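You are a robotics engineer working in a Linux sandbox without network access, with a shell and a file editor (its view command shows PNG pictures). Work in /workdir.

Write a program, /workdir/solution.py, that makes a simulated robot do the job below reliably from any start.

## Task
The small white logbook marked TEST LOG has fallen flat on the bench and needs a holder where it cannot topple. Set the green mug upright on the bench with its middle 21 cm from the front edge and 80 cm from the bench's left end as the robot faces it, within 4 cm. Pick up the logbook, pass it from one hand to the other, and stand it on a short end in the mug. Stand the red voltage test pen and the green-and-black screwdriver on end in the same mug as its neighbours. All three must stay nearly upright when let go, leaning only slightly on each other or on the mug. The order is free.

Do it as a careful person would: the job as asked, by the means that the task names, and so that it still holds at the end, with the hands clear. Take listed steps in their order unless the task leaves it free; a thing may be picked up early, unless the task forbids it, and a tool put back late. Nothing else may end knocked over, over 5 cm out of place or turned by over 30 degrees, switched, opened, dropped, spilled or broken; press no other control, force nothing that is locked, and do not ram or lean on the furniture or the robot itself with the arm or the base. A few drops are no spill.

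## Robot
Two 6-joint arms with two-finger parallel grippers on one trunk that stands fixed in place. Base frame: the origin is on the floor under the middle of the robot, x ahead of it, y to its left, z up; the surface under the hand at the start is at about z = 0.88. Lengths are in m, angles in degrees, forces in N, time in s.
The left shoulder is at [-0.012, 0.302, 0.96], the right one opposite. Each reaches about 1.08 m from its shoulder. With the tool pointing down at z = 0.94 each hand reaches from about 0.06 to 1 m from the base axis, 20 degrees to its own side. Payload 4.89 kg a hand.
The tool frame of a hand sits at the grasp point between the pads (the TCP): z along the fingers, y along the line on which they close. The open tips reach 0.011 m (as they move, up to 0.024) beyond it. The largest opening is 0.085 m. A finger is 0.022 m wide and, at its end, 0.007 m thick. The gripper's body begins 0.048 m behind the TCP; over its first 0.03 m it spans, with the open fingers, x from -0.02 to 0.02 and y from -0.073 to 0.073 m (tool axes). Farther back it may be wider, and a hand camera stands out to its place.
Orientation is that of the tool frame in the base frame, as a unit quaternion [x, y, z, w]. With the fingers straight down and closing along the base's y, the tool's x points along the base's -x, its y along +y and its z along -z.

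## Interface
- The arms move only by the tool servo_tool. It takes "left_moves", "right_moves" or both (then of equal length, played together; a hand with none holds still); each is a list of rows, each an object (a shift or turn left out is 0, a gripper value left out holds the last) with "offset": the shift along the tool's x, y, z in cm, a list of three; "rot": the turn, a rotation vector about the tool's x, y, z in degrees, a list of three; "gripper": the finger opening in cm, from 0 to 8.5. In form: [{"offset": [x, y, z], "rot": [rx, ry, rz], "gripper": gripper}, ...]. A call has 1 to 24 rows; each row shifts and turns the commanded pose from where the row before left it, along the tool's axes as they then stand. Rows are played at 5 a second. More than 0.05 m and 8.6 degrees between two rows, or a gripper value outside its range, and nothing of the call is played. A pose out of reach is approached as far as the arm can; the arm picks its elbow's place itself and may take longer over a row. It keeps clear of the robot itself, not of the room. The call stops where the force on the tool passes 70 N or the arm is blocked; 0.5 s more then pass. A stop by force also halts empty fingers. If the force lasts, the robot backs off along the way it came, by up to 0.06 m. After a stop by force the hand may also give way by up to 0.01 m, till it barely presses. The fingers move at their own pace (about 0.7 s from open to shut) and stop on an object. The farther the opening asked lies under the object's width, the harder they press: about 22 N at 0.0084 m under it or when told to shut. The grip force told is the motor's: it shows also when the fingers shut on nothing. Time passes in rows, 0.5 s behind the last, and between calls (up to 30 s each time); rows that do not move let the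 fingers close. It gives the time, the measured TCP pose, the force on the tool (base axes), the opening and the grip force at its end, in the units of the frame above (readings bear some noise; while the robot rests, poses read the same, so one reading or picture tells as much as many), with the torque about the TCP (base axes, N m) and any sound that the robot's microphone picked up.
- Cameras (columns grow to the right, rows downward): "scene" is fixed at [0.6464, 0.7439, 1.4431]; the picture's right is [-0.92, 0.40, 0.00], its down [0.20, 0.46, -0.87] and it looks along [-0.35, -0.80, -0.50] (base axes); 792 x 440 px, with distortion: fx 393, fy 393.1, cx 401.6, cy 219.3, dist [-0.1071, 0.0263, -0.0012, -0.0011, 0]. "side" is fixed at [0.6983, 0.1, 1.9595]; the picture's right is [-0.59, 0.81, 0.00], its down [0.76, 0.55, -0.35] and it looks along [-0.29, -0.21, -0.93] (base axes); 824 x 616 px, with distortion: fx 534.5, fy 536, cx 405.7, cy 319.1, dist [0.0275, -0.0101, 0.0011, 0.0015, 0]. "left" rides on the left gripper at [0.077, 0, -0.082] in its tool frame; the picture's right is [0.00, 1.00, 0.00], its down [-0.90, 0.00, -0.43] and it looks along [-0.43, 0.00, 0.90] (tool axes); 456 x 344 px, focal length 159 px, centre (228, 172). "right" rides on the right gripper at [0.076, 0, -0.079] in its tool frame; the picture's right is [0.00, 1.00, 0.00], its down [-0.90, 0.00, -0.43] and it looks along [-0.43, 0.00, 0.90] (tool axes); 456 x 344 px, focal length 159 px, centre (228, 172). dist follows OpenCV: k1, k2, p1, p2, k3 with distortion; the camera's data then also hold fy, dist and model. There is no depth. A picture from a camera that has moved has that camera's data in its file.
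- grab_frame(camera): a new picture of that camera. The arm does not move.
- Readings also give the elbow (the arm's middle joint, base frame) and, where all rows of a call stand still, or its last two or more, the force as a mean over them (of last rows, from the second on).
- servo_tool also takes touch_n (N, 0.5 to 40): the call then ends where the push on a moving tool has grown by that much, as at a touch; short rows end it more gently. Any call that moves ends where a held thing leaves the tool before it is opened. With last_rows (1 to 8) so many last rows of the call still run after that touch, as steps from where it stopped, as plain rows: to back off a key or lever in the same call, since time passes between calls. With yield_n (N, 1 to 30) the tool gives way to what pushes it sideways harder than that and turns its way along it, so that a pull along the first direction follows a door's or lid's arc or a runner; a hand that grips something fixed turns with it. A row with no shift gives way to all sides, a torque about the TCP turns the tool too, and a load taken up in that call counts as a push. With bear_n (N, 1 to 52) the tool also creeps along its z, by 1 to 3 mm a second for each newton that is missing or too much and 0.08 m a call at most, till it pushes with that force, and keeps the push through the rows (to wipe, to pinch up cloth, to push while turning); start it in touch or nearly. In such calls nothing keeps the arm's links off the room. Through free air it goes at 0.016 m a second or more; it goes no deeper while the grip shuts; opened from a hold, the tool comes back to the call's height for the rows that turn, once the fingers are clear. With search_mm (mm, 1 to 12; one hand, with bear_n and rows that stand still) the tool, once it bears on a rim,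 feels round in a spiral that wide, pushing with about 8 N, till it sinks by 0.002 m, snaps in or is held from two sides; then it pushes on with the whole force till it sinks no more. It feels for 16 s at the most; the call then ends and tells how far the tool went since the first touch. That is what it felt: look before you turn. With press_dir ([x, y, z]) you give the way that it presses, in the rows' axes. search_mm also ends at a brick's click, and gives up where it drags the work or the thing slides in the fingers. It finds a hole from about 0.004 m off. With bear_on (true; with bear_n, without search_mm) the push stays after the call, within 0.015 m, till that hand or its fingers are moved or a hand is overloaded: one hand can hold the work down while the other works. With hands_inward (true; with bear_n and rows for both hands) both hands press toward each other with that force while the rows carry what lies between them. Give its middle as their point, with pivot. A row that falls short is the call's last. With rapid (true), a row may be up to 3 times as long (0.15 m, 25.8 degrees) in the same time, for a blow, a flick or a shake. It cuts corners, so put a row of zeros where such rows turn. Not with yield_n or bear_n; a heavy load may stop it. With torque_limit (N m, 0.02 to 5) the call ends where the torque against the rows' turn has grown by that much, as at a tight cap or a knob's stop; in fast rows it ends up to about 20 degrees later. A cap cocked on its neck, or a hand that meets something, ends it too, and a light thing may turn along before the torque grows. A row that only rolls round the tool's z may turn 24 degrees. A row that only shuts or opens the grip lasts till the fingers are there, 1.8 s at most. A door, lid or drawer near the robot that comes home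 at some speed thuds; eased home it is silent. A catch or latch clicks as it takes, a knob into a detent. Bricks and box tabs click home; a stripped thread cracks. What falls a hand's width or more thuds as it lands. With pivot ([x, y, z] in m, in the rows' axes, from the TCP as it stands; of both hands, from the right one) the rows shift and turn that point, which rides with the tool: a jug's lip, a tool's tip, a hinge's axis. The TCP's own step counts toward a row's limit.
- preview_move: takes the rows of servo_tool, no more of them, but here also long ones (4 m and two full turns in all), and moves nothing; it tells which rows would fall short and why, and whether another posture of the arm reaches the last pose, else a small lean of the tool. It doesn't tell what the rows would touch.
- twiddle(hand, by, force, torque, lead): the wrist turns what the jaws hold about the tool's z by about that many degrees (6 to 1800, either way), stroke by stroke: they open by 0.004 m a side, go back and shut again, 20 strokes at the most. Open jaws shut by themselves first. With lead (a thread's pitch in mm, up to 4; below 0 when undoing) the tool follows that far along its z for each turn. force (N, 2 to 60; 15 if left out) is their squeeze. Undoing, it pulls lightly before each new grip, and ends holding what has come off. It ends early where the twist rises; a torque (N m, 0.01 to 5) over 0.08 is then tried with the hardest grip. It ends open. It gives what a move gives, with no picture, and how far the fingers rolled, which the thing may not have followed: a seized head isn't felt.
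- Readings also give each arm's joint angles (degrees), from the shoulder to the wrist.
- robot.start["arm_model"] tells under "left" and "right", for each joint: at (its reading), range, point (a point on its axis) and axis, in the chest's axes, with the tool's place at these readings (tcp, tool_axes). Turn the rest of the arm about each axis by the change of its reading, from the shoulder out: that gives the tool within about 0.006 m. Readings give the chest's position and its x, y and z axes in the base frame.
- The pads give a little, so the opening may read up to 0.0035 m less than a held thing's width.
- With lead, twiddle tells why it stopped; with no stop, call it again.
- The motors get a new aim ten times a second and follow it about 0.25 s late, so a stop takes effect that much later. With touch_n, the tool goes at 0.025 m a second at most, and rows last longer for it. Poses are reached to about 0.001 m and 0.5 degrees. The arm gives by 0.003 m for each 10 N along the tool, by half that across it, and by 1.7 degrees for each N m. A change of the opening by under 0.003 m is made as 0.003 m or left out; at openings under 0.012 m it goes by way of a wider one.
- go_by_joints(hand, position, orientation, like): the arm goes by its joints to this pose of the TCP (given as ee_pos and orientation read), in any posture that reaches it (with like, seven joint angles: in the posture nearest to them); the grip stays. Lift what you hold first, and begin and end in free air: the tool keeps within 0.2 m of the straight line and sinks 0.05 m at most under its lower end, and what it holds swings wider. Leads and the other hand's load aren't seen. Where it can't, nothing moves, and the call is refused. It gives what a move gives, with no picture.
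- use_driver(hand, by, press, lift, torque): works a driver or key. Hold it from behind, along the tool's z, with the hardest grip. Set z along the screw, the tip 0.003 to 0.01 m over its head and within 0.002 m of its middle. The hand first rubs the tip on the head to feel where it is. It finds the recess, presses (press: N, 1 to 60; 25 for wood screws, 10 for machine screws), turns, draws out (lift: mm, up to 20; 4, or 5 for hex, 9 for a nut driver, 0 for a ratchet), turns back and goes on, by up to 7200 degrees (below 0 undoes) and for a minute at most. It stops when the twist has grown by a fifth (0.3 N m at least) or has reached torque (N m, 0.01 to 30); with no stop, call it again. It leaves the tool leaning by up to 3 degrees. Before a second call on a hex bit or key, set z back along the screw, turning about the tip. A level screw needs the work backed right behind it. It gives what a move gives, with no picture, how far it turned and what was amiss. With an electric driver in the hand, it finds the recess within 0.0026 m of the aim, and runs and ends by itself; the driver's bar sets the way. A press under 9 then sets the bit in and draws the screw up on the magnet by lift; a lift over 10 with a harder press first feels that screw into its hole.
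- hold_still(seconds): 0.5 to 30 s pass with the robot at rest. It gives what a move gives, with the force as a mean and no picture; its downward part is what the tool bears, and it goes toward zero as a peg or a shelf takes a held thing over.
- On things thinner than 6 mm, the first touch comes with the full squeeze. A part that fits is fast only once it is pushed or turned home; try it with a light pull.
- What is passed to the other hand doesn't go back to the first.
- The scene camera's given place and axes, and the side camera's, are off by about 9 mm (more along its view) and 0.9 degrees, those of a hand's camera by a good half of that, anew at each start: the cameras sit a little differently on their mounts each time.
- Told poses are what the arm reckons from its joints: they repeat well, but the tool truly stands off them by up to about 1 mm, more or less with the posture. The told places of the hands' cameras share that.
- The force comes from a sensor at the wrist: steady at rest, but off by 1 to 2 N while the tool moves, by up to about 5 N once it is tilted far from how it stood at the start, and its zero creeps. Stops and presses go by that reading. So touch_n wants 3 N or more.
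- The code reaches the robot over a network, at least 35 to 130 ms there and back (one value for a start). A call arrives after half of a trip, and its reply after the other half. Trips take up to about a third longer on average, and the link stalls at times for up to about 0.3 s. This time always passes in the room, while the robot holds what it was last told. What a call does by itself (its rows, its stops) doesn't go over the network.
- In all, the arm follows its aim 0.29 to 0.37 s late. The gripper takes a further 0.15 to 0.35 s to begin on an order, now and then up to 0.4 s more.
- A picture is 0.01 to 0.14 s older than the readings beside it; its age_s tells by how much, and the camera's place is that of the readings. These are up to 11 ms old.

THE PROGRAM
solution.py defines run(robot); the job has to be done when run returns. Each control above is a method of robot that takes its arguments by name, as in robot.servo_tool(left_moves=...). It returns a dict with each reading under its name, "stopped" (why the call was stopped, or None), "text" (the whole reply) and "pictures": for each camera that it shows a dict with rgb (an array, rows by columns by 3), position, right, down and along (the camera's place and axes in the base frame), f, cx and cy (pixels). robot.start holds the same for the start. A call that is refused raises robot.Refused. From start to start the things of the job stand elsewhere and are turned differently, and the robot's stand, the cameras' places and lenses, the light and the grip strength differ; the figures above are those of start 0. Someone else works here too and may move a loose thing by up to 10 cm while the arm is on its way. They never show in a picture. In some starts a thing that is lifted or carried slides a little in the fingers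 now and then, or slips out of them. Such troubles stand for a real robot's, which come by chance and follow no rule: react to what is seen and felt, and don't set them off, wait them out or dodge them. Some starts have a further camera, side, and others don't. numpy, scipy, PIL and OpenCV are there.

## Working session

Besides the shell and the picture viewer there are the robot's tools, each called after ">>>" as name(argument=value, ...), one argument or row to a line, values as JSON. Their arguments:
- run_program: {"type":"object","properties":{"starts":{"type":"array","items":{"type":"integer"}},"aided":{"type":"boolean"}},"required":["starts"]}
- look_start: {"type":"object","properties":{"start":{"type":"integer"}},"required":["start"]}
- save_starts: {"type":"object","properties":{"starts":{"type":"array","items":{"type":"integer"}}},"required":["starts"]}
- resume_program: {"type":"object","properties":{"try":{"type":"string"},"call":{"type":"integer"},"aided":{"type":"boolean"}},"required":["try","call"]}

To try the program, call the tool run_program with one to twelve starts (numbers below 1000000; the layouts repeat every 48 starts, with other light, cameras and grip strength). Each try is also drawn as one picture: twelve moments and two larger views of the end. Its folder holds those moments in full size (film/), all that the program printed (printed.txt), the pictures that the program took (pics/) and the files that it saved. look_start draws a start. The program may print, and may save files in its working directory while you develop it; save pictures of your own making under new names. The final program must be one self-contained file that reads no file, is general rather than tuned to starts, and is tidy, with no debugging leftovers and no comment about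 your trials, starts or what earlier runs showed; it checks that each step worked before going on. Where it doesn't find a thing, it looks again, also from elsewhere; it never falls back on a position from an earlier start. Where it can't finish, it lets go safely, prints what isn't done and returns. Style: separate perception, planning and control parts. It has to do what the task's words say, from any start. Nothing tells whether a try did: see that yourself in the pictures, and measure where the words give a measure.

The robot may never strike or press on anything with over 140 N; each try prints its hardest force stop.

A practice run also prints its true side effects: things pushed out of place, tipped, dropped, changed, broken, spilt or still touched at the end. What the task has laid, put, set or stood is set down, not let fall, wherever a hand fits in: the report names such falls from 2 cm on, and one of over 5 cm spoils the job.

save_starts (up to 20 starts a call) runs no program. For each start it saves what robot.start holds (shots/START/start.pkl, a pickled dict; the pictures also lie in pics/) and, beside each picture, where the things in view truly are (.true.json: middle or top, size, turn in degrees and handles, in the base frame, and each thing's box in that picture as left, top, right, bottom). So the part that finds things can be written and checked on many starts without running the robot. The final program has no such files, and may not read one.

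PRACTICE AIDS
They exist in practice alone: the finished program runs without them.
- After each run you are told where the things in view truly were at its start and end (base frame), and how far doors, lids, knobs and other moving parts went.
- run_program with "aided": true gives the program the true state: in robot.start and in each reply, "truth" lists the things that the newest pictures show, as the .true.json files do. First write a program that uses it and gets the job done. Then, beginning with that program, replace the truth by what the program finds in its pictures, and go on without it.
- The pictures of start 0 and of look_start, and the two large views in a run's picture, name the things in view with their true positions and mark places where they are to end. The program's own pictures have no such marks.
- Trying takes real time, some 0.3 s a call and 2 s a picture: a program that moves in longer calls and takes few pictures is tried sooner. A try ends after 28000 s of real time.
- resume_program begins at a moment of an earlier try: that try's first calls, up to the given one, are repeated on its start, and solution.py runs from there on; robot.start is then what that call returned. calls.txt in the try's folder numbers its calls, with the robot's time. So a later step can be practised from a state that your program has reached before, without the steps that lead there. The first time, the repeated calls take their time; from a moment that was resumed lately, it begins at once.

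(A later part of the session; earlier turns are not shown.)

```bash
cd /workdir; cat src/e_job.py
```

```text
# =============================================================================
# The job
# =============================================================================

TRIES = 6
MUG_LEEWAY = 0.018
MOST_LEAN = 15.0

# A station is the camera's place (back, to the hand's own side, up) from a spot on the bench, its turn and its pitch.
SWEEP_STATIONS = (((0.04, 0.62, 0.38), 0.0, 14.0), ((-0.06, 0.36, 0.40), 0.0, 8.0), ((-0.02, 0.12, 0.35), 0.0, 10.0))
CALIBRATION_STATIONS = (((-0.04, 0.0, 0.28), 0.0, 25.0), ((-0.13, 0.0, 0.28), 0.0, 0.0),
                        ((-0.03, -0.06, 0.28), 80.0, 25.0), ((-0.03, 0.04, 0.28), -80.0, 25.0),
                        ((0.0, 0.0, 0.28), 0.0, 42.0))
SEARCH_ROUNDS = tuple([((-0.03, across, 0.37), twist, 14.0) for across in (0.12, 0.45)] for twist in (0.0, 70.0, -70.0))
MUG_STATIONS = (((-0.13, 0.05, 0.29), 0.0, -12.0), ((-0.02, 0.17, 0.29), 0.0, 12.0))


class Job:
    def __init__(self, robot):
        self.hands = Rig(robot).hands
        self.scene = Scene()
        self.receiver = None      # the hand that the logbook was passed to
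        self.askew = set()        # things in the mug that have to be stood anew
        self.inspected = True     # whether the mug has been looked at since it was last touched

    # ------------------------------------------------------------------------- moving about

    def try_travel(self, hand, goal, opening=None):
        path = self.scene.planner(hand, hand.body(opening)).route(hand.pose, goal)
        if path is not None:
            hand.follow(path, opening)
        return path is not None

    def travel(self, hand, goal, opening=None):
        if not self.try_travel(hand, goal, opening):
            raise Setback(f"the {hand.name} arm has no free way")

    def park(self, hand):
        if not np.allclose(hand.pose, waiting_pose(hand), atol=0.02):
            self.travel(hand, waiting_pose(hand), FULL_OPENING)

    def hands_for(self, shape):
        return [self.receiver] if shape is LOGBOOK and self.receiver else self.hands

    # ------------------------------------------------------------------------- looking about

    def views_from(self, hand, stations, spot):
        """Pictures from those of the stations that the hand can get to."""
        self.park(hand.other)
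        tools = [camera_at(spot + [back, across * hand.side, height], 180.0 + twist * hand.side, pitch)
                 for (back, across, height), twist, pitch in stations]
        return [hand.look() for tool in tools if self.try_travel(hand, tool, FULL_OPENING)]

    def look_for_bench(self):
        hand, views = self.hands[0], []
        self.park(hand.other)
        for ahead, across in ((0.52, 0.58), (0.52, 0.25), (0.46, 0.75), (0.58, 0.45)):
            self.travel(hand, camera_at(np.array([ahead, across, 1.33]), 180.0, 20.0), FULL_OPENING)
            views.append(hand.look())
            self.scene.bench = find_bench(views)
            if self.scene.bench:
                return views
        raise Setback("the bench's edges were not found")

    def calibrate(self, hand, views):
        """Find how the hand's camera is mounted, from the given views and further ones. Returns them all."""
        views, aside = list(views), hand.side * heading(90.0)
        for across in (0.17, 0.3, 0.05):
            views += self.views_from(hand, CALIBRATION_STATIONS, self.scene.goal + across * aside)
            mount = calibrate_mount(views, self.scene.goal + 0.28 * aside)
            if mount is not None:
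                hand.mount = mount
                break
        for view in views:
            view.set_mount(hand.mount)
        return views

    def survey(self):
        """Find the bench, the things and the clutter, with each hand's camera calibrated on the way."""
        scene, corner_views, sweep, views = self.scene, self.look_for_bench(), [], []
        for hand in self.hands:
            own = (corner_views if hand is self.hands[0] else []) + self.views_from(hand, SWEEP_STATIONS, scene.goal)
            sweep, views = sweep + own, views + self.calibrate(hand, own)
        scene.bench = find_bench(sweep) or scene.bench
        self.note_things(sweep, THINGS)
        self.note_things(views, list(scene.lost))
        scene.clutter = Clutter(scene.bench)
        scene.clutter.carve(views, scene.things)

    def note_things(self, views, shapes):
        scene = self.scene
        for shape in shapes:
            frame = find(shape, views, scene.bench, [] if shape in scene.lost else [scene.things[shape]])
            if frame is not None:
                scene.note(shape, frame)

    def search(self, shape):
        """Look over the bench for a thing that is lost, from other sides if need be."""
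        scene = self.scene
        for stations in SEARCH_ROUNDS:
            if shape in scene.lost:
                views = [view for hand in self.hands for view in self.views_from(hand, stations, scene.goal)]
                self.note_things(views, [thing for thing in THINGS if thing not in scene.standing])
                scene.clutter.carve(views, scene.things)
        if shape in scene.lost:
            raise Setback(f"the {shape.name} was not found")

    def look_again(self, shape, hand):
        """Bring the pose of a thing before the hand up to date, and tell by how much that has changed it."""
        before = self.scene.things[shape]
        frame = find(shape, [hand.look()], self.scene.bench, [before])
        if frame is None:
            self.scene.lost.add(shape)
            raise Setback(f"the {shape.name} is no longer where it was")
        if shape is LOGBOOK and frame[:3, 2] @ before[:3, 2] < 0.0:
            frame = reversed_end(shape, frame)
        self.scene.note(shape, frame)
        return displacement(shape, before, frame)

    def measure_mug(self, views, held=()):
        fit = fit_mug(views, self.scene.things[MUG], [*held, *self.scene.besides(MUG)])
        if fit.support < 0.5:
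            self.scene.lost.add(MUG)
            raise Setback("the mug is no longer where it was")
        self.scene.note(MUG, fit.frame)

    def measure_grip(self, hand, views):
        fit = fit_held(hand.load, views, hand.load_pose, self.scene.things.items())
        if fit.support < 0.45:
            raise Setback(f"the {hand.load.name} is not seen in the hand as it should be")
        hand.grip = np.linalg.inv(hand.pose) @ fit.frame

    def inspect(self):
        """Look at the mug from above, and note what does not stand in it as it should."""
        scene = self.scene
        hand = min(self.hands, key=lambda one: level_distance(one.pose[:3, 3], scene.goal))
        views = self.views_from(hand, MUG_STATIONS, scene.things[MUG][:3, 3])
        self.measure_mug(views)
        for shape in [shape for shape in LONG_THINGS if shape in scene.standing]:
            fit = fit_standing(shape, views, scene.things[shape], scene.besides(shape))
            if fit.support < 0.35:
                scene.standing.remove(shape)
                scene.lost.add(shape)
                continue
            scene.note(shape, fit.frame)
            in_the_way = len(scene.standing) < len(LONG_THINGS) and scene.off_seat(shape) > 0.01
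            if in_the_way or lean_of(fit.frame) > MOST_LEAN:
                self.askew.add(shape)
        self.inspected = True

    # ------------------------------------------------------------------------- taking and putting down

    def take(self, shape, grasps_for):
        """Grasp a thing on the bench and lift it clear. Returns the hand, or None if no grasp has room."""
        scene = self.scene
        self.search(shape)
        for _ in range(TRIES):
            options = shape, grasps_for(shape, scene.things[shape]), self.hands_for(shape)
            choice = scene.best_grasp(*options)
            if choice is None and grasps_for is not slanted_grasps:
                choice = scene.best_grasp(*options, clutter_height=0.05)
            if choice is None:
                return None
            hand, grasp = choice
            scene.note(shape, grasp.frame)
            self.park(hand.other)
            self.travel(hand, shifted(grasp.tool, HOVER * UP), grasp.opening)
            if self.look_again(shape, hand) > 0.012:
                continue
            tool = scene.things[shape] @ grasp.hold
            hand.move(shifted(tool, HOVER * UP))
            blocked = hand.feel(tool) and hand.pose[2, 3] > tool[2, 3] + 0.004
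            if blocked or self.look_again(shape, hand) > 0.01 or not hand.close_on(shape, grasp.hold, grasp.width):
                break
            scene.note_taken(shape)
            hand.move(shifted(hand.pose, (0.02 if shape is MUG else 0.05) * UP))
            return hand
        scene.lost.add(shape)
        raise Setback(f"the {shape.name} could not be grasped")

    def put_down(self, hand, frame):
        """Carry the load to a pose on the bench, lower it till it rests and let go."""
        shape, tool = hand.load, hand.tool_for(frame)
        self.travel(hand, shifted(tool, 0.02 * UP))
        hand.feel(shifted(tool, -0.006 * UP), touch=5.0, step=0.002)
        self.scene.note(shape, frame)
        hand.open(hand.opening + 0.024)
        hand.move(shifted(hand.pose, HOVER * UP))

    def put_away(self, hand):
        self.park(hand.other)
        self.put_down(hand, self.scene.mug_landing(hand) if hand.load is MUG else self.scene.free_spot(hand))

    def move_aside(self, shape):
        hand = self.take(shape, level_grasps)
        if hand is None:
            raise Setback(f"the {shape.name} cannot be reached")
        self.put_away(hand)

    def fetch(self, shape):
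        """Take a lying thing so that it can be stood up, after laying it elsewhere if there is no room for that."""
        hand = self.take(shape, slanted_grasps)
        if hand is None:
            self.move_aside(shape)
            hand = self.take(shape, slanted_grasps)
        if hand is None:
            raise Setback(f"there is no room to grasp the {shape.name}")
        return hand

    def hand_over(self, giver):
        """Pass the logbook to the other hand, and return that hand."""
        taker = giver.other
        frame = self.scene.meeting(giver)
        self.travel(giver, giver.tool_for(frame))
        self.travel(taker, backed_off(taker_pose(frame), 0.08), FULL_OPENING)
        self.measure_grip(giver, [taker.look(), giver.look()])
        tool = taker_pose(giver.load_pose)
        taker.move(backed_off(tool, 0.04))
        if taker.feel(tool) or not taker.close_on(LOGBOOK, TAKER_HOLD, LOGBOOK.width):
            raise Setback("the other hand did not get hold of the logbook")
        self.receiver = taker
        giver.open(FULL_OPENING)
        giver.move(backed_off(giver.pose, 0.08))
        return taker

    # ------------------------------------------------------------------------- into the mug and out of it

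    def watch_mug(self, hand):
        """Bring a hand's camera beside the mug's mouth."""
        bench = self.scene.bench
        yaw = bench.yaw + 90.0 * hand.side
        place = self.scene.things[MUG][:3, 3] + 0.14 * heading(yaw) - 0.025 * heading(bench.yaw) + 0.18 * UP
        self.travel(hand, pose(place, axes(yaw, -45.0)), FULL_OPENING)

    def lower_into_mug(self, hand):
        """Feel the load's way over the rim and down to its seat. False if something is in the way."""
        seat = SEATS[hand.load]

        def tool(foot, height, at_rim=None):
            return hand.tool_for(self.scene.in_mug(foot, height, at_rim))

        hand.move(tool((-0.06, seat.entry[1]), MUG_DEPTH + 0.014))
        if hand.feel(tool(seat.entry, MUG_DEPTH + 0.012), touch=5.0):
            return False
        stages = ((MUG_DEPTH - 0.015, 0.002), (0.012, 0.005), (-0.02, 0.002))
        touched = any(hand.feel(tool(seat.entry, height), touch=5.0, step=step) for height, step in stages)
        floor = hand.load_pose[2, 3] - BENCH_Z - MUG_FLOOR
        if not touched or floor > 0.02:
            return False
        hand.feel(tool(seat.entry, floor + 0.005), touch=15.0)
        hand.feel(tool(seat.foot, floor + 0.005, seat.at_rim), touch=6.0, step=0.002)
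        hand.feel(shifted(hand.pose, -0.015 * UP), touch=3.0, step=0.0015)
        return True

    @staticmethod
    def lift_out(hand):
        """Raise the load along its length till its foot is well over the rim."""
        frame = hand.load_pose
        rise = max(BENCH_Z + MUG_HEIGHT + 0.025 - frame[2, 3], 0.0)
        if hand.feel(shifted(hand.pose, rise * frame[:3, 2] / frame[2, 2]), touch=15.0):
            raise Setback(f"the {hand.load.name} is caught in the mug")

    def stand_in_mug(self, hand):
        scene, shape, watcher = self.scene, hand.load, hand.other
        self.inspected = False
        for _ in range(3):
            self.travel(hand, hand.tool_for(scene.in_mug((-0.07, SEATS[shape].entry[1]), MUG_DEPTH + 0.025)))
            self.watch_mug(watcher)
            views = [hand.look(), watcher.look()]
            self.measure_grip(hand, views)
            self.measure_mug(views, [(shape, hand.load_pose)])
            if self.lower_into_mug(hand):
                self.note_in_mug(shape, hand.load_pose)
                self.askew.discard(shape)
                hand.open(hand.opening + SEATS[shape].finger_room)
                hand.back_off()
                return
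            self.lift_out(hand)
        raise Setback(f"the {shape.name} does not go into the mug")

    def note_in_mug(self, shape, frame):
        self.scene.note(shape, shifted(frame, (BENCH_Z + MUG_FLOOR - frame[2, 3]) * UP))
        self.scene.standing.add(shape)

    def take_out(self, shape):
        """Grasp a thing that stands in the mug and lift it over the rim. Returns the hand."""
        hand = max(self.hands_for(shape), key=lambda one: one.side * SEATS[shape].foot[1])
        grasp = standing_grasp(shape, self.scene.things[shape], self.scene.bench)
        self.park(hand.other)
        self.travel(hand, backed_off(grasp.tool, 0.08), min(grasp.width + SEATS[shape].finger_room, FULL_OPENING))
        self.inspected = False
        if hand.feel(grasp.tool) or not hand.close_on(shape, grasp.hold, grasp.width):
            raise Setback(f"the {shape.name} could not be grasped in the mug")
        self.scene.note_taken(shape)
        self.lift_out(hand)
        return hand

    def clear_mug(self, shapes):
        """Lay those of the things aside that stand in the mug."""
        for shape in reversed(shapes):
            if shape in self.scene.standing:
                self.put_away(self.take_out(shape))

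    # ------------------------------------------------------------------------- the steps of the job

    def mug_is_placed(self):
        scene = self.scene
        return MUG not in scene.lost and level_distance(scene.things[MUG][:3, 3], scene.goal) < MUG_LEEWAY

    def place_mug(self):
        self.search(MUG)
        self.inspected = False
        if self.mug_is_placed():
            return
        self.clear_mug(LONG_THINGS)
        for shape in filter(self.scene.blocks_goal, LONG_THINGS):
            self.move_aside(shape)
        hand = self.take(MUG, rim_grasps)
        if hand is None:
            raise Setback("the mug cannot be reached")
        self.put_away(hand)

    def stand(self, shape):
        self.search(shape)
        self.clear_mug(LONG_THINGS[LONG_THINGS.index(shape) + 1:])
        hand = self.take_out(shape) if shape in self.scene.standing else self.fetch(shape)
        if shape is LOGBOOK and self.receiver is None:
            hand = self.hand_over(hand)
        self.stand_in_mug(hand)

    def open_steps(self):
        """What is still to be done, in order, as {words: action}."""
        scene = self.scene
        if scene.clutter is None:
            return {"finding the bench and the things on it": self.survey}
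        if MUG not in scene.things or not self.mug_is_placed():
            return {"setting the mug at its place": self.place_mug}
        steps = {} if self.inspected else {f"checking the mug with {len(scene.standing)} things in it": self.inspect}
        for shape in LONG_THINGS:
            if shape not in scene.standing or shape in self.askew:
                steps[f"standing the {shape.name} in the mug"] = functools.partial(self.stand, shape)
        return steps

    # ------------------------------------------------------------------------- setbacks

    def note_drop(self, drop):
        """A thing that fell over the mug may stand in it, and is then stood anew; any other has to be looked for."""
        self.inspected = False
        if drop.shape is not MUG and self.scene.over_mug(drop.frame):
            self.note_in_mug(drop.shape, drop.frame)
            self.askew.add(drop.shape)
        else:
            self.scene.things[drop.shape] = drop.frame
            self.scene.lost.add(drop.shape)

    def clear_hands(self):
        """Draw the hands back from what they are near, empty them and bring them to where they wait."""
        for hand in self.hands:
            if hand.load is None and hand.pose[2, 3] < BENCH_Z + 0.17:
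                hand.back_off()
            elif hand.load and self.scene.over_mug(hand.load_pose):
                self.lift_out(hand)
        for hand in self.hands:
            if hand.load:
                self.put_away(hand)
        for hand in self.hands:
            self.park(hand)

    def let_go(self):
        """Lower whatever is still held straight down till it rests, and open the fingers."""
        for hand in self.hands:
            if hand.load:
                drop = apply(hand.pose, hand.body())[:, 2].min() - BENCH_Z
                hand.feel(shifted(hand.pose, -(drop + 0.005) * UP))
                hand.open(hand.opening + 0.024)
                hand.back_off()

    def attempt(self, action):
        """True if the action went through without a setback."""
        try:
            action()
            return True
        except Setback as setback:
            print(f"Setback: {setback}.")
            if isinstance(setback, Dropped):
                self.note_drop(setback)
            return False

    def recover(self):
        if not any(self.attempt(self.clear_hands) for _ in range(3)):
            self.attempt(self.let_go)

    def work(self):
        tries = collections.Counter()
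        while steps := [step for step in self.open_steps().items() if tries[step[0]] < TRIES]:
            words, action = steps[0]
            tries[words] += 1
            if not self.attempt(action):
                self.recover()
        self.recover()
        for words in self.open_steps():
            print(f"Not done: {words}.")


def run(robot):
    Job(robot).work()
```

```bash
cd /workdir; cat src/c_planning.py src/d_control.py
```

```text
# =============================================================================
# Planning
# =============================================================================

def unit(vectors):
    return vectors / np.maximum(np.linalg.norm(vectors, axis=-1, keepdims=True), 1e-9)


def angle_about(axis, start, end):
    return np.arctan2(np.sum(np.cross(start, end) * axis, axis=-1), np.sum(start * end, axis=-1))


class Arm:
    """An arm's kinematics in the posture it starts in: elbow up, wrist down."""

    LEAST_REACH = 0.24
    LINK_RADII = (0.075, 0.06, 0.06, 0.05, 0.05, 0.05, 0.045)
    BEADS_PER_LINK = (3, 9, 3, 9, 3, 3, 3)

    def __init__(self, model, chest):
        moving = np.any(model["axis"], axis=1)
        points = apply(chest, np.array(model["point"])[moving])
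        joint_axes = np.array(model["axis"])[moving] @ chest[:3, :3].T
        tool = chest @ pose(model["tcp"], np.transpose(model["tool_axes"]))
        self.limits = np.array(model["range"])[moving] + [3.0, -3.0]
        self.base = points[0]
        normal = unit(np.cross(UP, tool[:3, 3] - self.base))
        normal = joint_axes[1] * np.sign(joint_axes[1] @ normal)
        self.offsets = (points[[1, 2, 4]] - self.base) @ normal
        self.upper, self.fore = np.linalg.norm(np.cross(points[2:4] - points[1:3], normal), axis=1)
        self.wrist_length = abs((points[5] - points[4]) @ joint_axes[4])
        self.hand_length = (tool[:3, 3] - points[4]) @ tool[:3, 2]
        angles, own_axes, _, _ = self._posture(tool[None])
        self.signs = np.sign(np.sum(own_axes[0] * joint_axes, axis=1))
        self.zero = np.array(model["at"])[moving] - self.signs * angles[0]

    def _posture(self, tools):
        """Per tool pose: the turn at each joint, the joints' axes, the arm's corners, and whether it reaches."""
        tool_x, tool_z = tools[:, :3, 0], tools[:, :3, 2]
        wrist = tools[:, :3, 3] - self.hand_length * tool_z
        x, y, _ = (wrist - self.base).T
        swing = np.arctan2(y, x) - np.arcsin(np.clip(self.offsets[2] / np.hypot(x, y), -1.0, 1.0))
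        ahead = np.column_stack([np.cos(swing), np.sin(swing), np.zeros(len(tools))])
        up, normal = np.broadcast_to(UP, ahead.shape), np.cross(UP, ahead)
        link = unit(np.cross(tool_z, normal))
        end = wrist - self.wrist_length * link
        out, high = np.sum((end - self.base) * ahead, axis=1), end[:, 2] - self.base[2]
        stretch = (out ** 2 + high ** 2 - self.upper ** 2 - self.fore ** 2) / (2.0 * self.upper * self.fore)
        bend = np.arccos(np.clip(stretch, -1.0, 1.0))
        rise = np.arctan2(high, out) + np.arctan2(self.fore * np.sin(bend), self.upper + self.fore * np.cos(bend))
        upper, fore = (np.cos(slope)[:, None] * ahead + np.sin(slope)[:, None] * up for slope in (rise, rise - bend))
        angles = np.column_stack([swing, -rise, bend, angle_about(normal, fore, link),
                                  angle_about(link, normal, tool_z), angle_about(tool_z, link, tool_x)])
        shoulder = self.base + self.offsets[0] * normal
        elbow = self.base + self.offsets[1] * normal + self.upper * upper
        corners = [self.base + 0.0 * up, shoulder, shoulder + self.upper * upper, elbow, elbow + self.fore * fore,
                   end, wrist + 0.015 * link, wrist + 0.1 * tool_z]
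        reaches = (stretch < 0.94) & (np.hypot(x, y) > self.LEAST_REACH) & (np.abs(np.sum(normal * tool_z, axis=1)) < 0.95)
        return np.degrees(angles), np.stack([up, normal, normal, normal, link, tool_z], axis=1), corners, reaches

    def can_follow(self, tools):
        angles, _, _, reaches = self._posture(np.asarray(tools))
        middle = self.limits.mean(axis=1)
        joints = middle + wrapped(self.zero + self.signs * angles - middle)
        within = (joints >= self.limits[:, 0]) & (joints <= self.limits[:, 1])
        return bool(reaches.all() and within.all() and np.all(np.abs(np.diff(joints, axis=0)) < 25.0))

    def beads(self, tools):
        """Spheres that cover the links: their middles per tool pose, and their radii."""
        corners = self._posture(np.asarray(tools))[2]
        middles = [np.linspace(start, end, count, axis=1)
                   for start, end, count in zip(corners, corners[1:], self.BEADS_PER_LINK)]
        return np.concatenate(middles, axis=1), np.repeat(self.LINK_RADII, self.BEADS_PER_LINK)


class Space:
    """What an arm has to keep clear of: things and clutter as points, the other arm, and the back of the bench."""

    FAR = 0.04
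    BACK_HEIGHT = 0.42

    def __init__(self, bench, points, other_arm, other_tool):
        self.bench = bench
        self.tree = cKDTree(points)
        (self.middles,), self.radii = other_arm.beads([other_tool])

    def gaps(self, points, radii=0.0):
        """Per row of spheres, the least distance from anything but the bench top."""
        gaps = self.tree.query(points, distance_upper_bound=self.FAR + np.max(radii))[0]
        centres = points.mean(axis=1)
        extent = np.linalg.norm(points - centres[:, None], axis=2).max()
        near = cdist(centres, self.middles).min(axis=0) < extent + self.radii + self.FAR + np.max(radii)
        if near.any():
            to_arm = cdist(points.reshape(-1, 3), self.middles[near]) - self.radii[near]
            gaps = np.minimum(gaps, to_arm.min(axis=1).reshape(gaps.shape))
        if self.bench:
            to_back = np.maximum(Clutter.DEPTH + 0.03 - self.bench.depth(points), points[..., 2] - BENCH_Z - self.BACK_HEIGHT)
            gaps = np.minimum(gaps, to_back)
        return np.minimum((gaps - radii).min(axis=1), self.FAR)


def carried(tools, points):
    """Points of the tool frame at each of the tool poses."""
    tools = np.asarray(tools)
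    return points @ tools[:, :3, :3].transpose(0, 2, 1) + tools[:, None, :3, 3]


def line(start, goal, step=0.02, bend=0.0, long_way=False):
    """Closely spaced poses from start to goal, turning about the vertical the short way or the long way."""
    spin = wrapped(yaw_of(goal) - yaw_of(start))
    if long_way:
        spin -= np.copysign(360.0, spin)
    rest = turn_vector(start[:3, :3].T @ turn(-spin * UP) @ goal[:3, :3])
    shift = goal[:3, 3] - start[:3, 3]
    length = max(np.hypot(np.linalg.norm(shift), np.pi * bend), np.hypot(spin, np.linalg.norm(rest)) / 175.0)
    shares = np.linspace(0.0, 1.0, int(length / step) + 2)[:, None]
    path = np.tile(np.eye(4), (len(shares), 1, 1))
    path[:, :3, :3] = turn(shares * spin * UP) @ start[:3, :3] @ turn(shares * rest)
    path[:, :3, 3] = start[:3, 3] + shares * shift + bend * np.sin(np.pi * shares) * unit(np.cross(UP, shift))
    return path


BENDS = (0.0, 0.06, -0.06, 0.13, -0.13)


def routes(start, goal):
    """Ways from start to goal, the lower and straighter ones first: up, across with a bend, and down."""
    low, high = sorted((start[2, 3], goal[2, 3]))
    levels = [level for level in low + np.array([0.05, 0.1, 0.16, 0.24, 0.32]) if high + 0.02 < level < 1.36]
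    for level, bend, long_way in itertools.product([None, high, *levels], BENDS, (False, True)):
        if level is None:
            yield line(start, goal, bend=bend, long_way=long_way)
        else:
            first, last = (shifted(end, (level - end[2, 3]) * UP) for end in (start, goal))
            yield np.concatenate([line(start, first), line(first, last, bend=bend, long_way=long_way), line(last, goal)])


class Planner:
    """Judges poses and ways of one arm whose hand, with its load, fills the given points of the tool frame."""

    MARGIN = 0.02

    def __init__(self, arm, body, space):
        self.arm, self.body, self.space = arm, body, space

    def _link_gaps(self, tools):
        middles, radii = self.arm.beads(tools)
        over_bench = middles[..., 0] > 0.22 if self.space.bench is None else self.space.bench.depth(middles) > -radii
        above = np.where(over_bench, middles[..., 2] - radii - BENCH_Z, np.inf).min(axis=1)
        return np.minimum(self.space.gaps(middles, radii), above)

    def room(self, tools):
        """The least gap along a short way that may end at the bench top; below zero if the arm cannot go it."""
        if not self.arm.can_follow(tools):
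            return -1.0
        return min(self.space.gaps(carried(tools, self.body)).min(), self._link_gaps(tools).min() - 0.01)

    def route(self, start, goal):
        """A way through free air that is nowhere tighter than its ends make necessary, or None."""
        for path in routes(start, goal):
            if not self.arm.can_follow(path[1:]):
                continue
            points = carried(path, self.body)
            above = points[..., 2].min(axis=1) - BENCH_Z
            gone = np.append(0.0, np.cumsum(np.linalg.norm(np.diff(path[:, :3, 3], axis=0), axis=1)))
            gaps = np.minimum(self.space.gaps(points), self._link_gaps(path))
            needed = np.minimum(np.minimum(gaps[0] + 0.2 * gone, gaps[-1] + 0.2 * (gone[-1] - gone)), self.MARGIN)
            if np.all(gaps > needed - 0.003) and above.min() > min(above[0], above[-1], self.MARGIN) - 0.003:
                return path
        return None


# ----------------------------------------------------------------------------- where a hand goes

HOVER = 0.07


def camera_at(position, yaw, pitch):
    """The tool pose that puts the hand's camera at a position."""
    return pose(position - axes(yaw, pitch) @ CAMERA_PLACE, axes(yaw, pitch))


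def waiting_pose(hand):
    return pose([0.42, 0.48 * hand.side, 1.24], axes(180.0))


def backed_off(tool, distance):
    return shifted(tool, -distance * tool[:3, 2])


def side_hold(shape, height, width, slant, flipped=False, sink=0.0):
    """The tool's pose in a thing's frame when the pads close on its sides at a height.

    The fingers slant toward the foot and reach to just short of the face that the thing lies on.
    """
    rotation = turn([0.0, slant - 90.0, 0.0])
    lowest = np.array([0.002 - sink - shape.thickness / 2.0, 0.0, -height - FINGER_HALF_WIDTH * (np.sign(slant) - slant / 45.0)])
    position = lowest + rotation @ [FINGER_HALF_WIDTH * np.sign(slant), 0.0, -tip_reach(width)]
    return pose(position, rotation @ turn([0.0, 0.0, 180.0 * flipped]))


def rim_hold(bearing, flipped):
    """The tool's pose in the mug's frame when it pinches the rim at a bearing from the handle."""
    position = (MUG_RADIUS - MUG_WALL / 2.0) * heading(bearing) - (MUG_HEIGHT - 0.003) * UP
    return pose(position, turn([0.0, 0.0, bearing + 90.0 + 180.0 * flipped]))


@dataclass(frozen=True)
class Grasp:
    frame: np.ndarray      # the thing's pose
    hold: np.ndarray       # the tool's pose in the thing's frame
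    width: float
    cost: float

    @property
    def tool(self):
        return self.frame @ self.hold

    @property
    def opening(self):
        return min(self.width + 0.026, FULL_OPENING)


def approach(tool):
    """The way down to a grasp."""
    return line(shifted(tool, HOVER * UP), tool)


def slanted_grasps(shape, frame):
    """Grasps near the top, from which a lying thing can be stood up."""
    ends = [frame, reversed_end(shape, frame)] if shape is LOGBOOK else [frame]
    return [Grasp(end, side_hold(shape, shape.hold, shape.hold_width, slant), shape.hold_width, cost)
            for slant, cost in ((45.0, 0.0), (32.0, 0.6)) for end in ends]


def level_grasps(shape, frame):
    """Grasps from above near the balance, to move a lying thing."""
    return [Grasp(frame, side_hold(shape, shape.balance + off, shape.width, slant, flipped), shape.width,
                  abs(slant) / 100.0 + abs(off) * 10.0)
            for off in (0.0, -0.02) for slant in (0.0, -22.0, 22.0) for flipped in (False, True)]


def rim_grasps(shape, frame):
    return [Grasp(frame, rim_hold(bearing, flipped), shape.hold_width, 0.0)
            for bearing in range(60, 301, 30) for flipped in (False, True)]


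def standing_grasp(shape, frame, bench):
    """The grasp from the front on a thing that stands in the mug."""
    along = frame[:3, 2]
    face = frame[:3, 0] if shape is LOGBOOK else heading(bench.yaw)
    face = unit(face - (face @ along) * along) * -np.sign(face @ heading(bench.yaw))
    facing = pose(frame[:3, 3], np.column_stack([face, np.cross(along, face), along]))
    return Grasp(facing, side_hold(shape, shape.hold, shape.hold_width, 45.0), shape.hold_width, 0.0)


TAKER_HOLD = side_hold(LOGBOOK, LOGBOOK.hold, LOGBOOK.width, 45.0, sink=0.006)


def taker_pose(logbook):
    """Where the second hand grasps the logbook: at the free end, slanted away from the first."""
    return reversed_end(LOGBOOK, logbook) @ TAKER_HOLD


@dataclass(frozen=True)
class Seat:
    """A thing's place in the mug. Spots are (toward the bench's back, toward its left) from the mug's axis."""
    entry: tuple
    foot: tuple
    at_rim: tuple
    finger_room: float      # by how much the fingers may open there


SEATS = {
    LOGBOOK: Seat(entry=(0.0, 0.0), foot=(0.0105, 0.0), at_rim=(0.0105, 0.0), finger_room=0.024),
    PEN: Seat(entry=(-0.010, 0.010), foot=(-0.0075, 0.0135), at_rim=(-0.004, 0.0215), finger_room=0.014),
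    SCREWDRIVER: Seat(entry=(-0.0135, -0.008), foot=(-0.013, -0.009), at_rim=(-0.011, -0.016), finger_room=0.024),
}


# ----------------------------------------------------------------------------- the scene

class Scene:
    """What is known of the bench and the things on it, and the choices that follow from it."""

    def __init__(self):
        self.bench = None
        self.clutter = None
        self.things = {}              # where each thing that no hand holds was last seen
        self.lost = set(THINGS)       # those that have to be looked for
        self.standing = set()         # those in the mug

    @property
    def goal(self):
        return self.bench.spot(GOAL_FROM_FRONT, GOAL_FROM_LEFT)

    def besides(self, shape):
        return [(other, frame) for other, frame in self.things.items() if other is not shape]

    def note(self, shape, frame):
        """Record a thing's pose. What stands in the mug goes along with it."""
        for inside in self.standing if shape is MUG else ():
            self.things[inside] = shifted(self.things[inside], frame[:3, 3] - self.things[MUG][:3, 3])
        self.things[shape] = frame
        self.lost.discard(shape)

    def note_taken(self, shape):
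        del self.things[shape]
        self.standing.discard(shape)

    def in_mug(self, foot, height, at_rim=None):
        """A thing upright with its foot at a spot and a height over the mug's floor, or leaning toward a spot."""
        level = np.column_stack([heading(self.bench.yaw), heading(self.bench.yaw + 90.0)])
        slope = np.zeros(3) if at_rim is None else level @ np.subtract(at_rim, foot) / MUG_DEPTH
        rotation = turn(np.degrees(np.cross(UP, slope))) @ axes(self.bench.yaw + 180.0)
        return pose(self.things[MUG][:3, 3] + level @ foot + (MUG_FLOOR + height) * UP, rotation)

    def over_mug(self, frame):
        """Whether a thing hangs with its foot in or above the mug."""
        return (MUG in self.things and lean_of(frame) < 45.0
                and level_distance(frame[:3, 3], self.things[MUG][:3, 3]) < MUG_RADIUS)

    def off_seat(self, shape):
        """How far a thing in the mug is from its seat, at the height of the rim."""
        seated = self.in_mug(SEATS[shape].at_rim, MUG_DEPTH)
        return level_distance(shape.point(self.things[shape], MUG_DEPTH), seated[:3, 3])

    def blocks_goal(self, shape):
        return shape in self.things and cdist(apply(self.things[shape], shape.points), [self.goal]).min() < 0.06

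    def planner(self, hand, body, ignore=None, clutter_height=np.inf, other_at=None):
        other_at = hand.other.pose if other_at is None else other_at
        points = [apply(frame, shape.points) for shape, frame in self.besides(ignore)]
        points += [apply(other_at, hand.other.body())] + ([self.clutter.points(clutter_height)] if self.clutter else [])
        return Planner(hand.arm, body, Space(self.bench, np.vstack(points), hand.other.arm, other_at))

    def best_grasp(self, shape, grasps, hands, clutter_height=np.inf):
        """The hand and grasp with the most room and the least trouble, or None."""
        options = []
        for hand in hands:
            body = hand.shape(grasps[0].opening).points
            planner = self.planner(hand, body, shape, clutter_height, waiting_pose(hand.other))
            for grasp in grasps:
                room = planner.room(approach(grasp.tool))
                if room > 0.006:
                    across = max(-hand.side * (grasp.tool[1, 3] - self.goal[1]), 0.0)
                    twist = abs(wrapped(yaw_of(grasp.tool) - yaw_of(hand.pose))) / 180.0
                    options.append((grasp.cost + 4.0 * across + 0.3 * twist - 50.0 * min(room, 0.02), hand, grasp))
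        return min(options, key=lambda option: option[0])[1:] if options else None

    def mug_landing(self, hand):
        """The pose at the goal for the held mug that leaves the most room."""
        planner = self.planner(hand, hand.body())
        frames = [mug_pose(self.goal, yaw_of(hand.load_pose) + change)
                  for change in (0, 25, -25, 60, -60, 110, -110, 180)]
        return max(frames, key=lambda frame: min(planner.room(approach(hand.tool_for(frame))), 0.02))

    def free_spot(self, hand):
        """A pose flat on the bench for the held thing, from which it can be taken to be stood up."""
        shape, planner = hand.load, self.planner(hand, hand.body())
        spots = [self.bench.spot(depth, GOAL_FROM_LEFT - across * hand.side)
                 for across in (0.2, 0.27, 0.34, 0.42, -0.2, -0.3) for depth in (0.17, 0.23, 0.12)]
        for spot, yaw in itertools.product(spots, (180.0, 130.0, 230.0, 90.0, 270.0)):
            frame = shape.lying(spot, self.bench.yaw + yaw)
            if (planner.room(approach(hand.tool_for(frame))) > 0.025
                    and self.best_grasp(shape, slanted_grasps(shape, frame), [hand])):
                return frame
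        raise Setback(f"there is no free spot for the {shape.name}")

    def meeting(self, giver):
        """The logbook's pose for changing hands: level, low over the bench and with room for both."""
        taker = giver.other
        giving = self.planner(giver, giver.body())
        taking = self.planner(taker, taker.shape(FULL_OPENING).points, other_at=waiting_pose(giver))
        for lift, across, depth in itertools.product((0.05, 0.12, 0.2), (0.2, 0.26, 0.32, 0.0), (0.17, 0.22, 0.12)):
            spot = self.bench.spot(depth, GOAL_FROM_LEFT - across * giver.side)
            frame = LOGBOOK.lying(spot, self.bench.yaw - 90.0 * giver.side, lift)
            way_in = line(backed_off(taker_pose(frame), 0.08), taker_pose(frame))
            if min(giving.room([giver.tool_for(frame)]), taking.room(way_in)) > 0.025:
                return frame
        raise Setback("there is no room to pass the logbook")


# =============================================================================
# Control
# =============================================================================

class Rig:
    """The robot with its latest readings."""

    def __init__(self, robot):
        self.robot = robot
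        self.reading = robot.start
        chest = pose(robot.start["chest position"], np.transpose(robot.start["chest axes"]))
        self.hands = [Hand(self, name, Arm(robot.start["arm_model"][name], chest)) for name in SIDES]

    def servo(self, **orders):
        try:
            self.reading = self.robot.servo_tool(**orders)
        except self.robot.Refused as refusal:
            raise Setback(f"a move was refused: {refusal}") from refusal
        stopped = self.reading["stopped"] or ""
        for hand in self.hands:
            hand.check_load(slipped="left the tool" in stopped and f"{hand.name}_moves" in orders)
        return stopped


class Hand:
    """One arm's gripper and camera, and what it holds."""

    ROWS_PER_CALL = 22
    STILL_ROW = {"offset": [0.0, 0.0, 0.0]}

    def __init__(self, rig, name, arm):
        self.rig, self.name, self.arm = rig, name, arm
        self.side = SIDES[name]
        self.mount = np.zeros(7)
        self.load = None      # the shape that is held
        self.grip = None      # its pose in the tool frame

    @property
    def other(self):
        return next(hand for hand in self.rig.hands if hand is not self)

    @property
    def pose(self):
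        reading = self.rig.reading
        return pose(reading[f"{self.name}_ee_pos"], Rotation.from_quat(reading[f"{self.name}_orientation"]).as_matrix())

    @property
    def opening(self):
        return float(np.clip(self.rig.reading[f"{self.name}_gripper_width"], 0.0, FULL_OPENING))

    @property
    def load_pose(self):
        return self.pose @ self.grip

    def tool_for(self, load_pose):
        return load_pose @ np.linalg.inv(self.grip)

    def shape(self, opening=None):
        return gripper(round(1000.0 * (self.opening if opening is None else opening)))

    def body(self, opening=None):
        """The points of the tool frame that the hand and its load fill."""
        own = self.shape(opening).points
        return own if self.load is None else np.vstack([own, apply(self.grip, self.load.points)])

    def look(self):
        picture = self.rig.robot.grab_frame(camera=self.name)["pictures"][self.name]
        return View(picture, self.mount, [(hand.shape(), hand.pose) for hand in self.rig.hands])

    def check_load(self, slipped):
        if self.load is not None and (slipped or self.opening < 0.4 * self.load.hold_width):
            lost, self.load = self.load, None
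            raise Dropped(lost, self.load_pose)

    def _play(self, poses, opening=None, touch=None):
        """Go through the poses, one a row. True if a touch ended the move."""
        for first in range(0, len(poses), self.ROWS_PER_CALL):
            stretch = [self.pose, *poses[first:first + self.ROWS_PER_CALL]]
            steps = [np.linalg.inv(before) @ after for before, after in zip(stretch, stretch[1:])]
            rows = [{"offset": (100.0 * step[:3, 3]).tolist(), "rot": turn_vector(step[:3, :3]).tolist()} for step in steps]
            if opening is not None:
                rows[0]["gripper"] = 100.0 * opening
            orders = {f"{self.name}_moves": rows + [self.STILL_ROW] * 2}
            stopped = self.rig.servo(**orders, **({"touch_n": touch} if touch else {}))
            if stopped and touch:
                return True
            if stopped or np.linalg.norm(self.pose[:3, 3] - stretch[-1][:3, 3]) > 0.01:
                raise Setback(f"the {self.name} arm did not get through: {stopped}")
        return False

    def follow(self, path, opening=None):
        self._play([*path[2:-1:2], path[-1]], opening)

    def move(self, goal):
        self.follow(line(self.pose, goal))

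    def feel(self, goal, touch=4.0, step=0.005):
        """Go slowly straight to the goal. True if something was touched on the way."""
        return self._play(line(self.pose, goal, step=step)[1:], touch=touch)

    def back_off(self, distance=0.08):
        """Draw the fingers back along their length, gently at first."""
        goal = backed_off(self.pose, distance)
        if self.arm.can_follow([goal]):
            self.feel(backed_off(self.pose, 0.035), touch=10.0)
            self.move(goal)

    def open(self, opening):
        self.load = None
        self.rig.servo(**{f"{self.name}_moves": [{"gripper": 100.0 * min(opening, FULL_OPENING)}]})

    def close_on(self, shape, hold, width):
        """Shut the fingers on a thing. Unless they stop at about its width, open them again and return False."""
        before = self.opening
        self.rig.servo(**{f"{self.name}_moves": [{"gripper": 0.0}]})
        if not max(0.5 * width, width - 0.007) < self.opening < width + 0.007:
            self.open(before)
            return False
        self.load, self.grip = shape, np.linalg.inv(hold)
        return True
```

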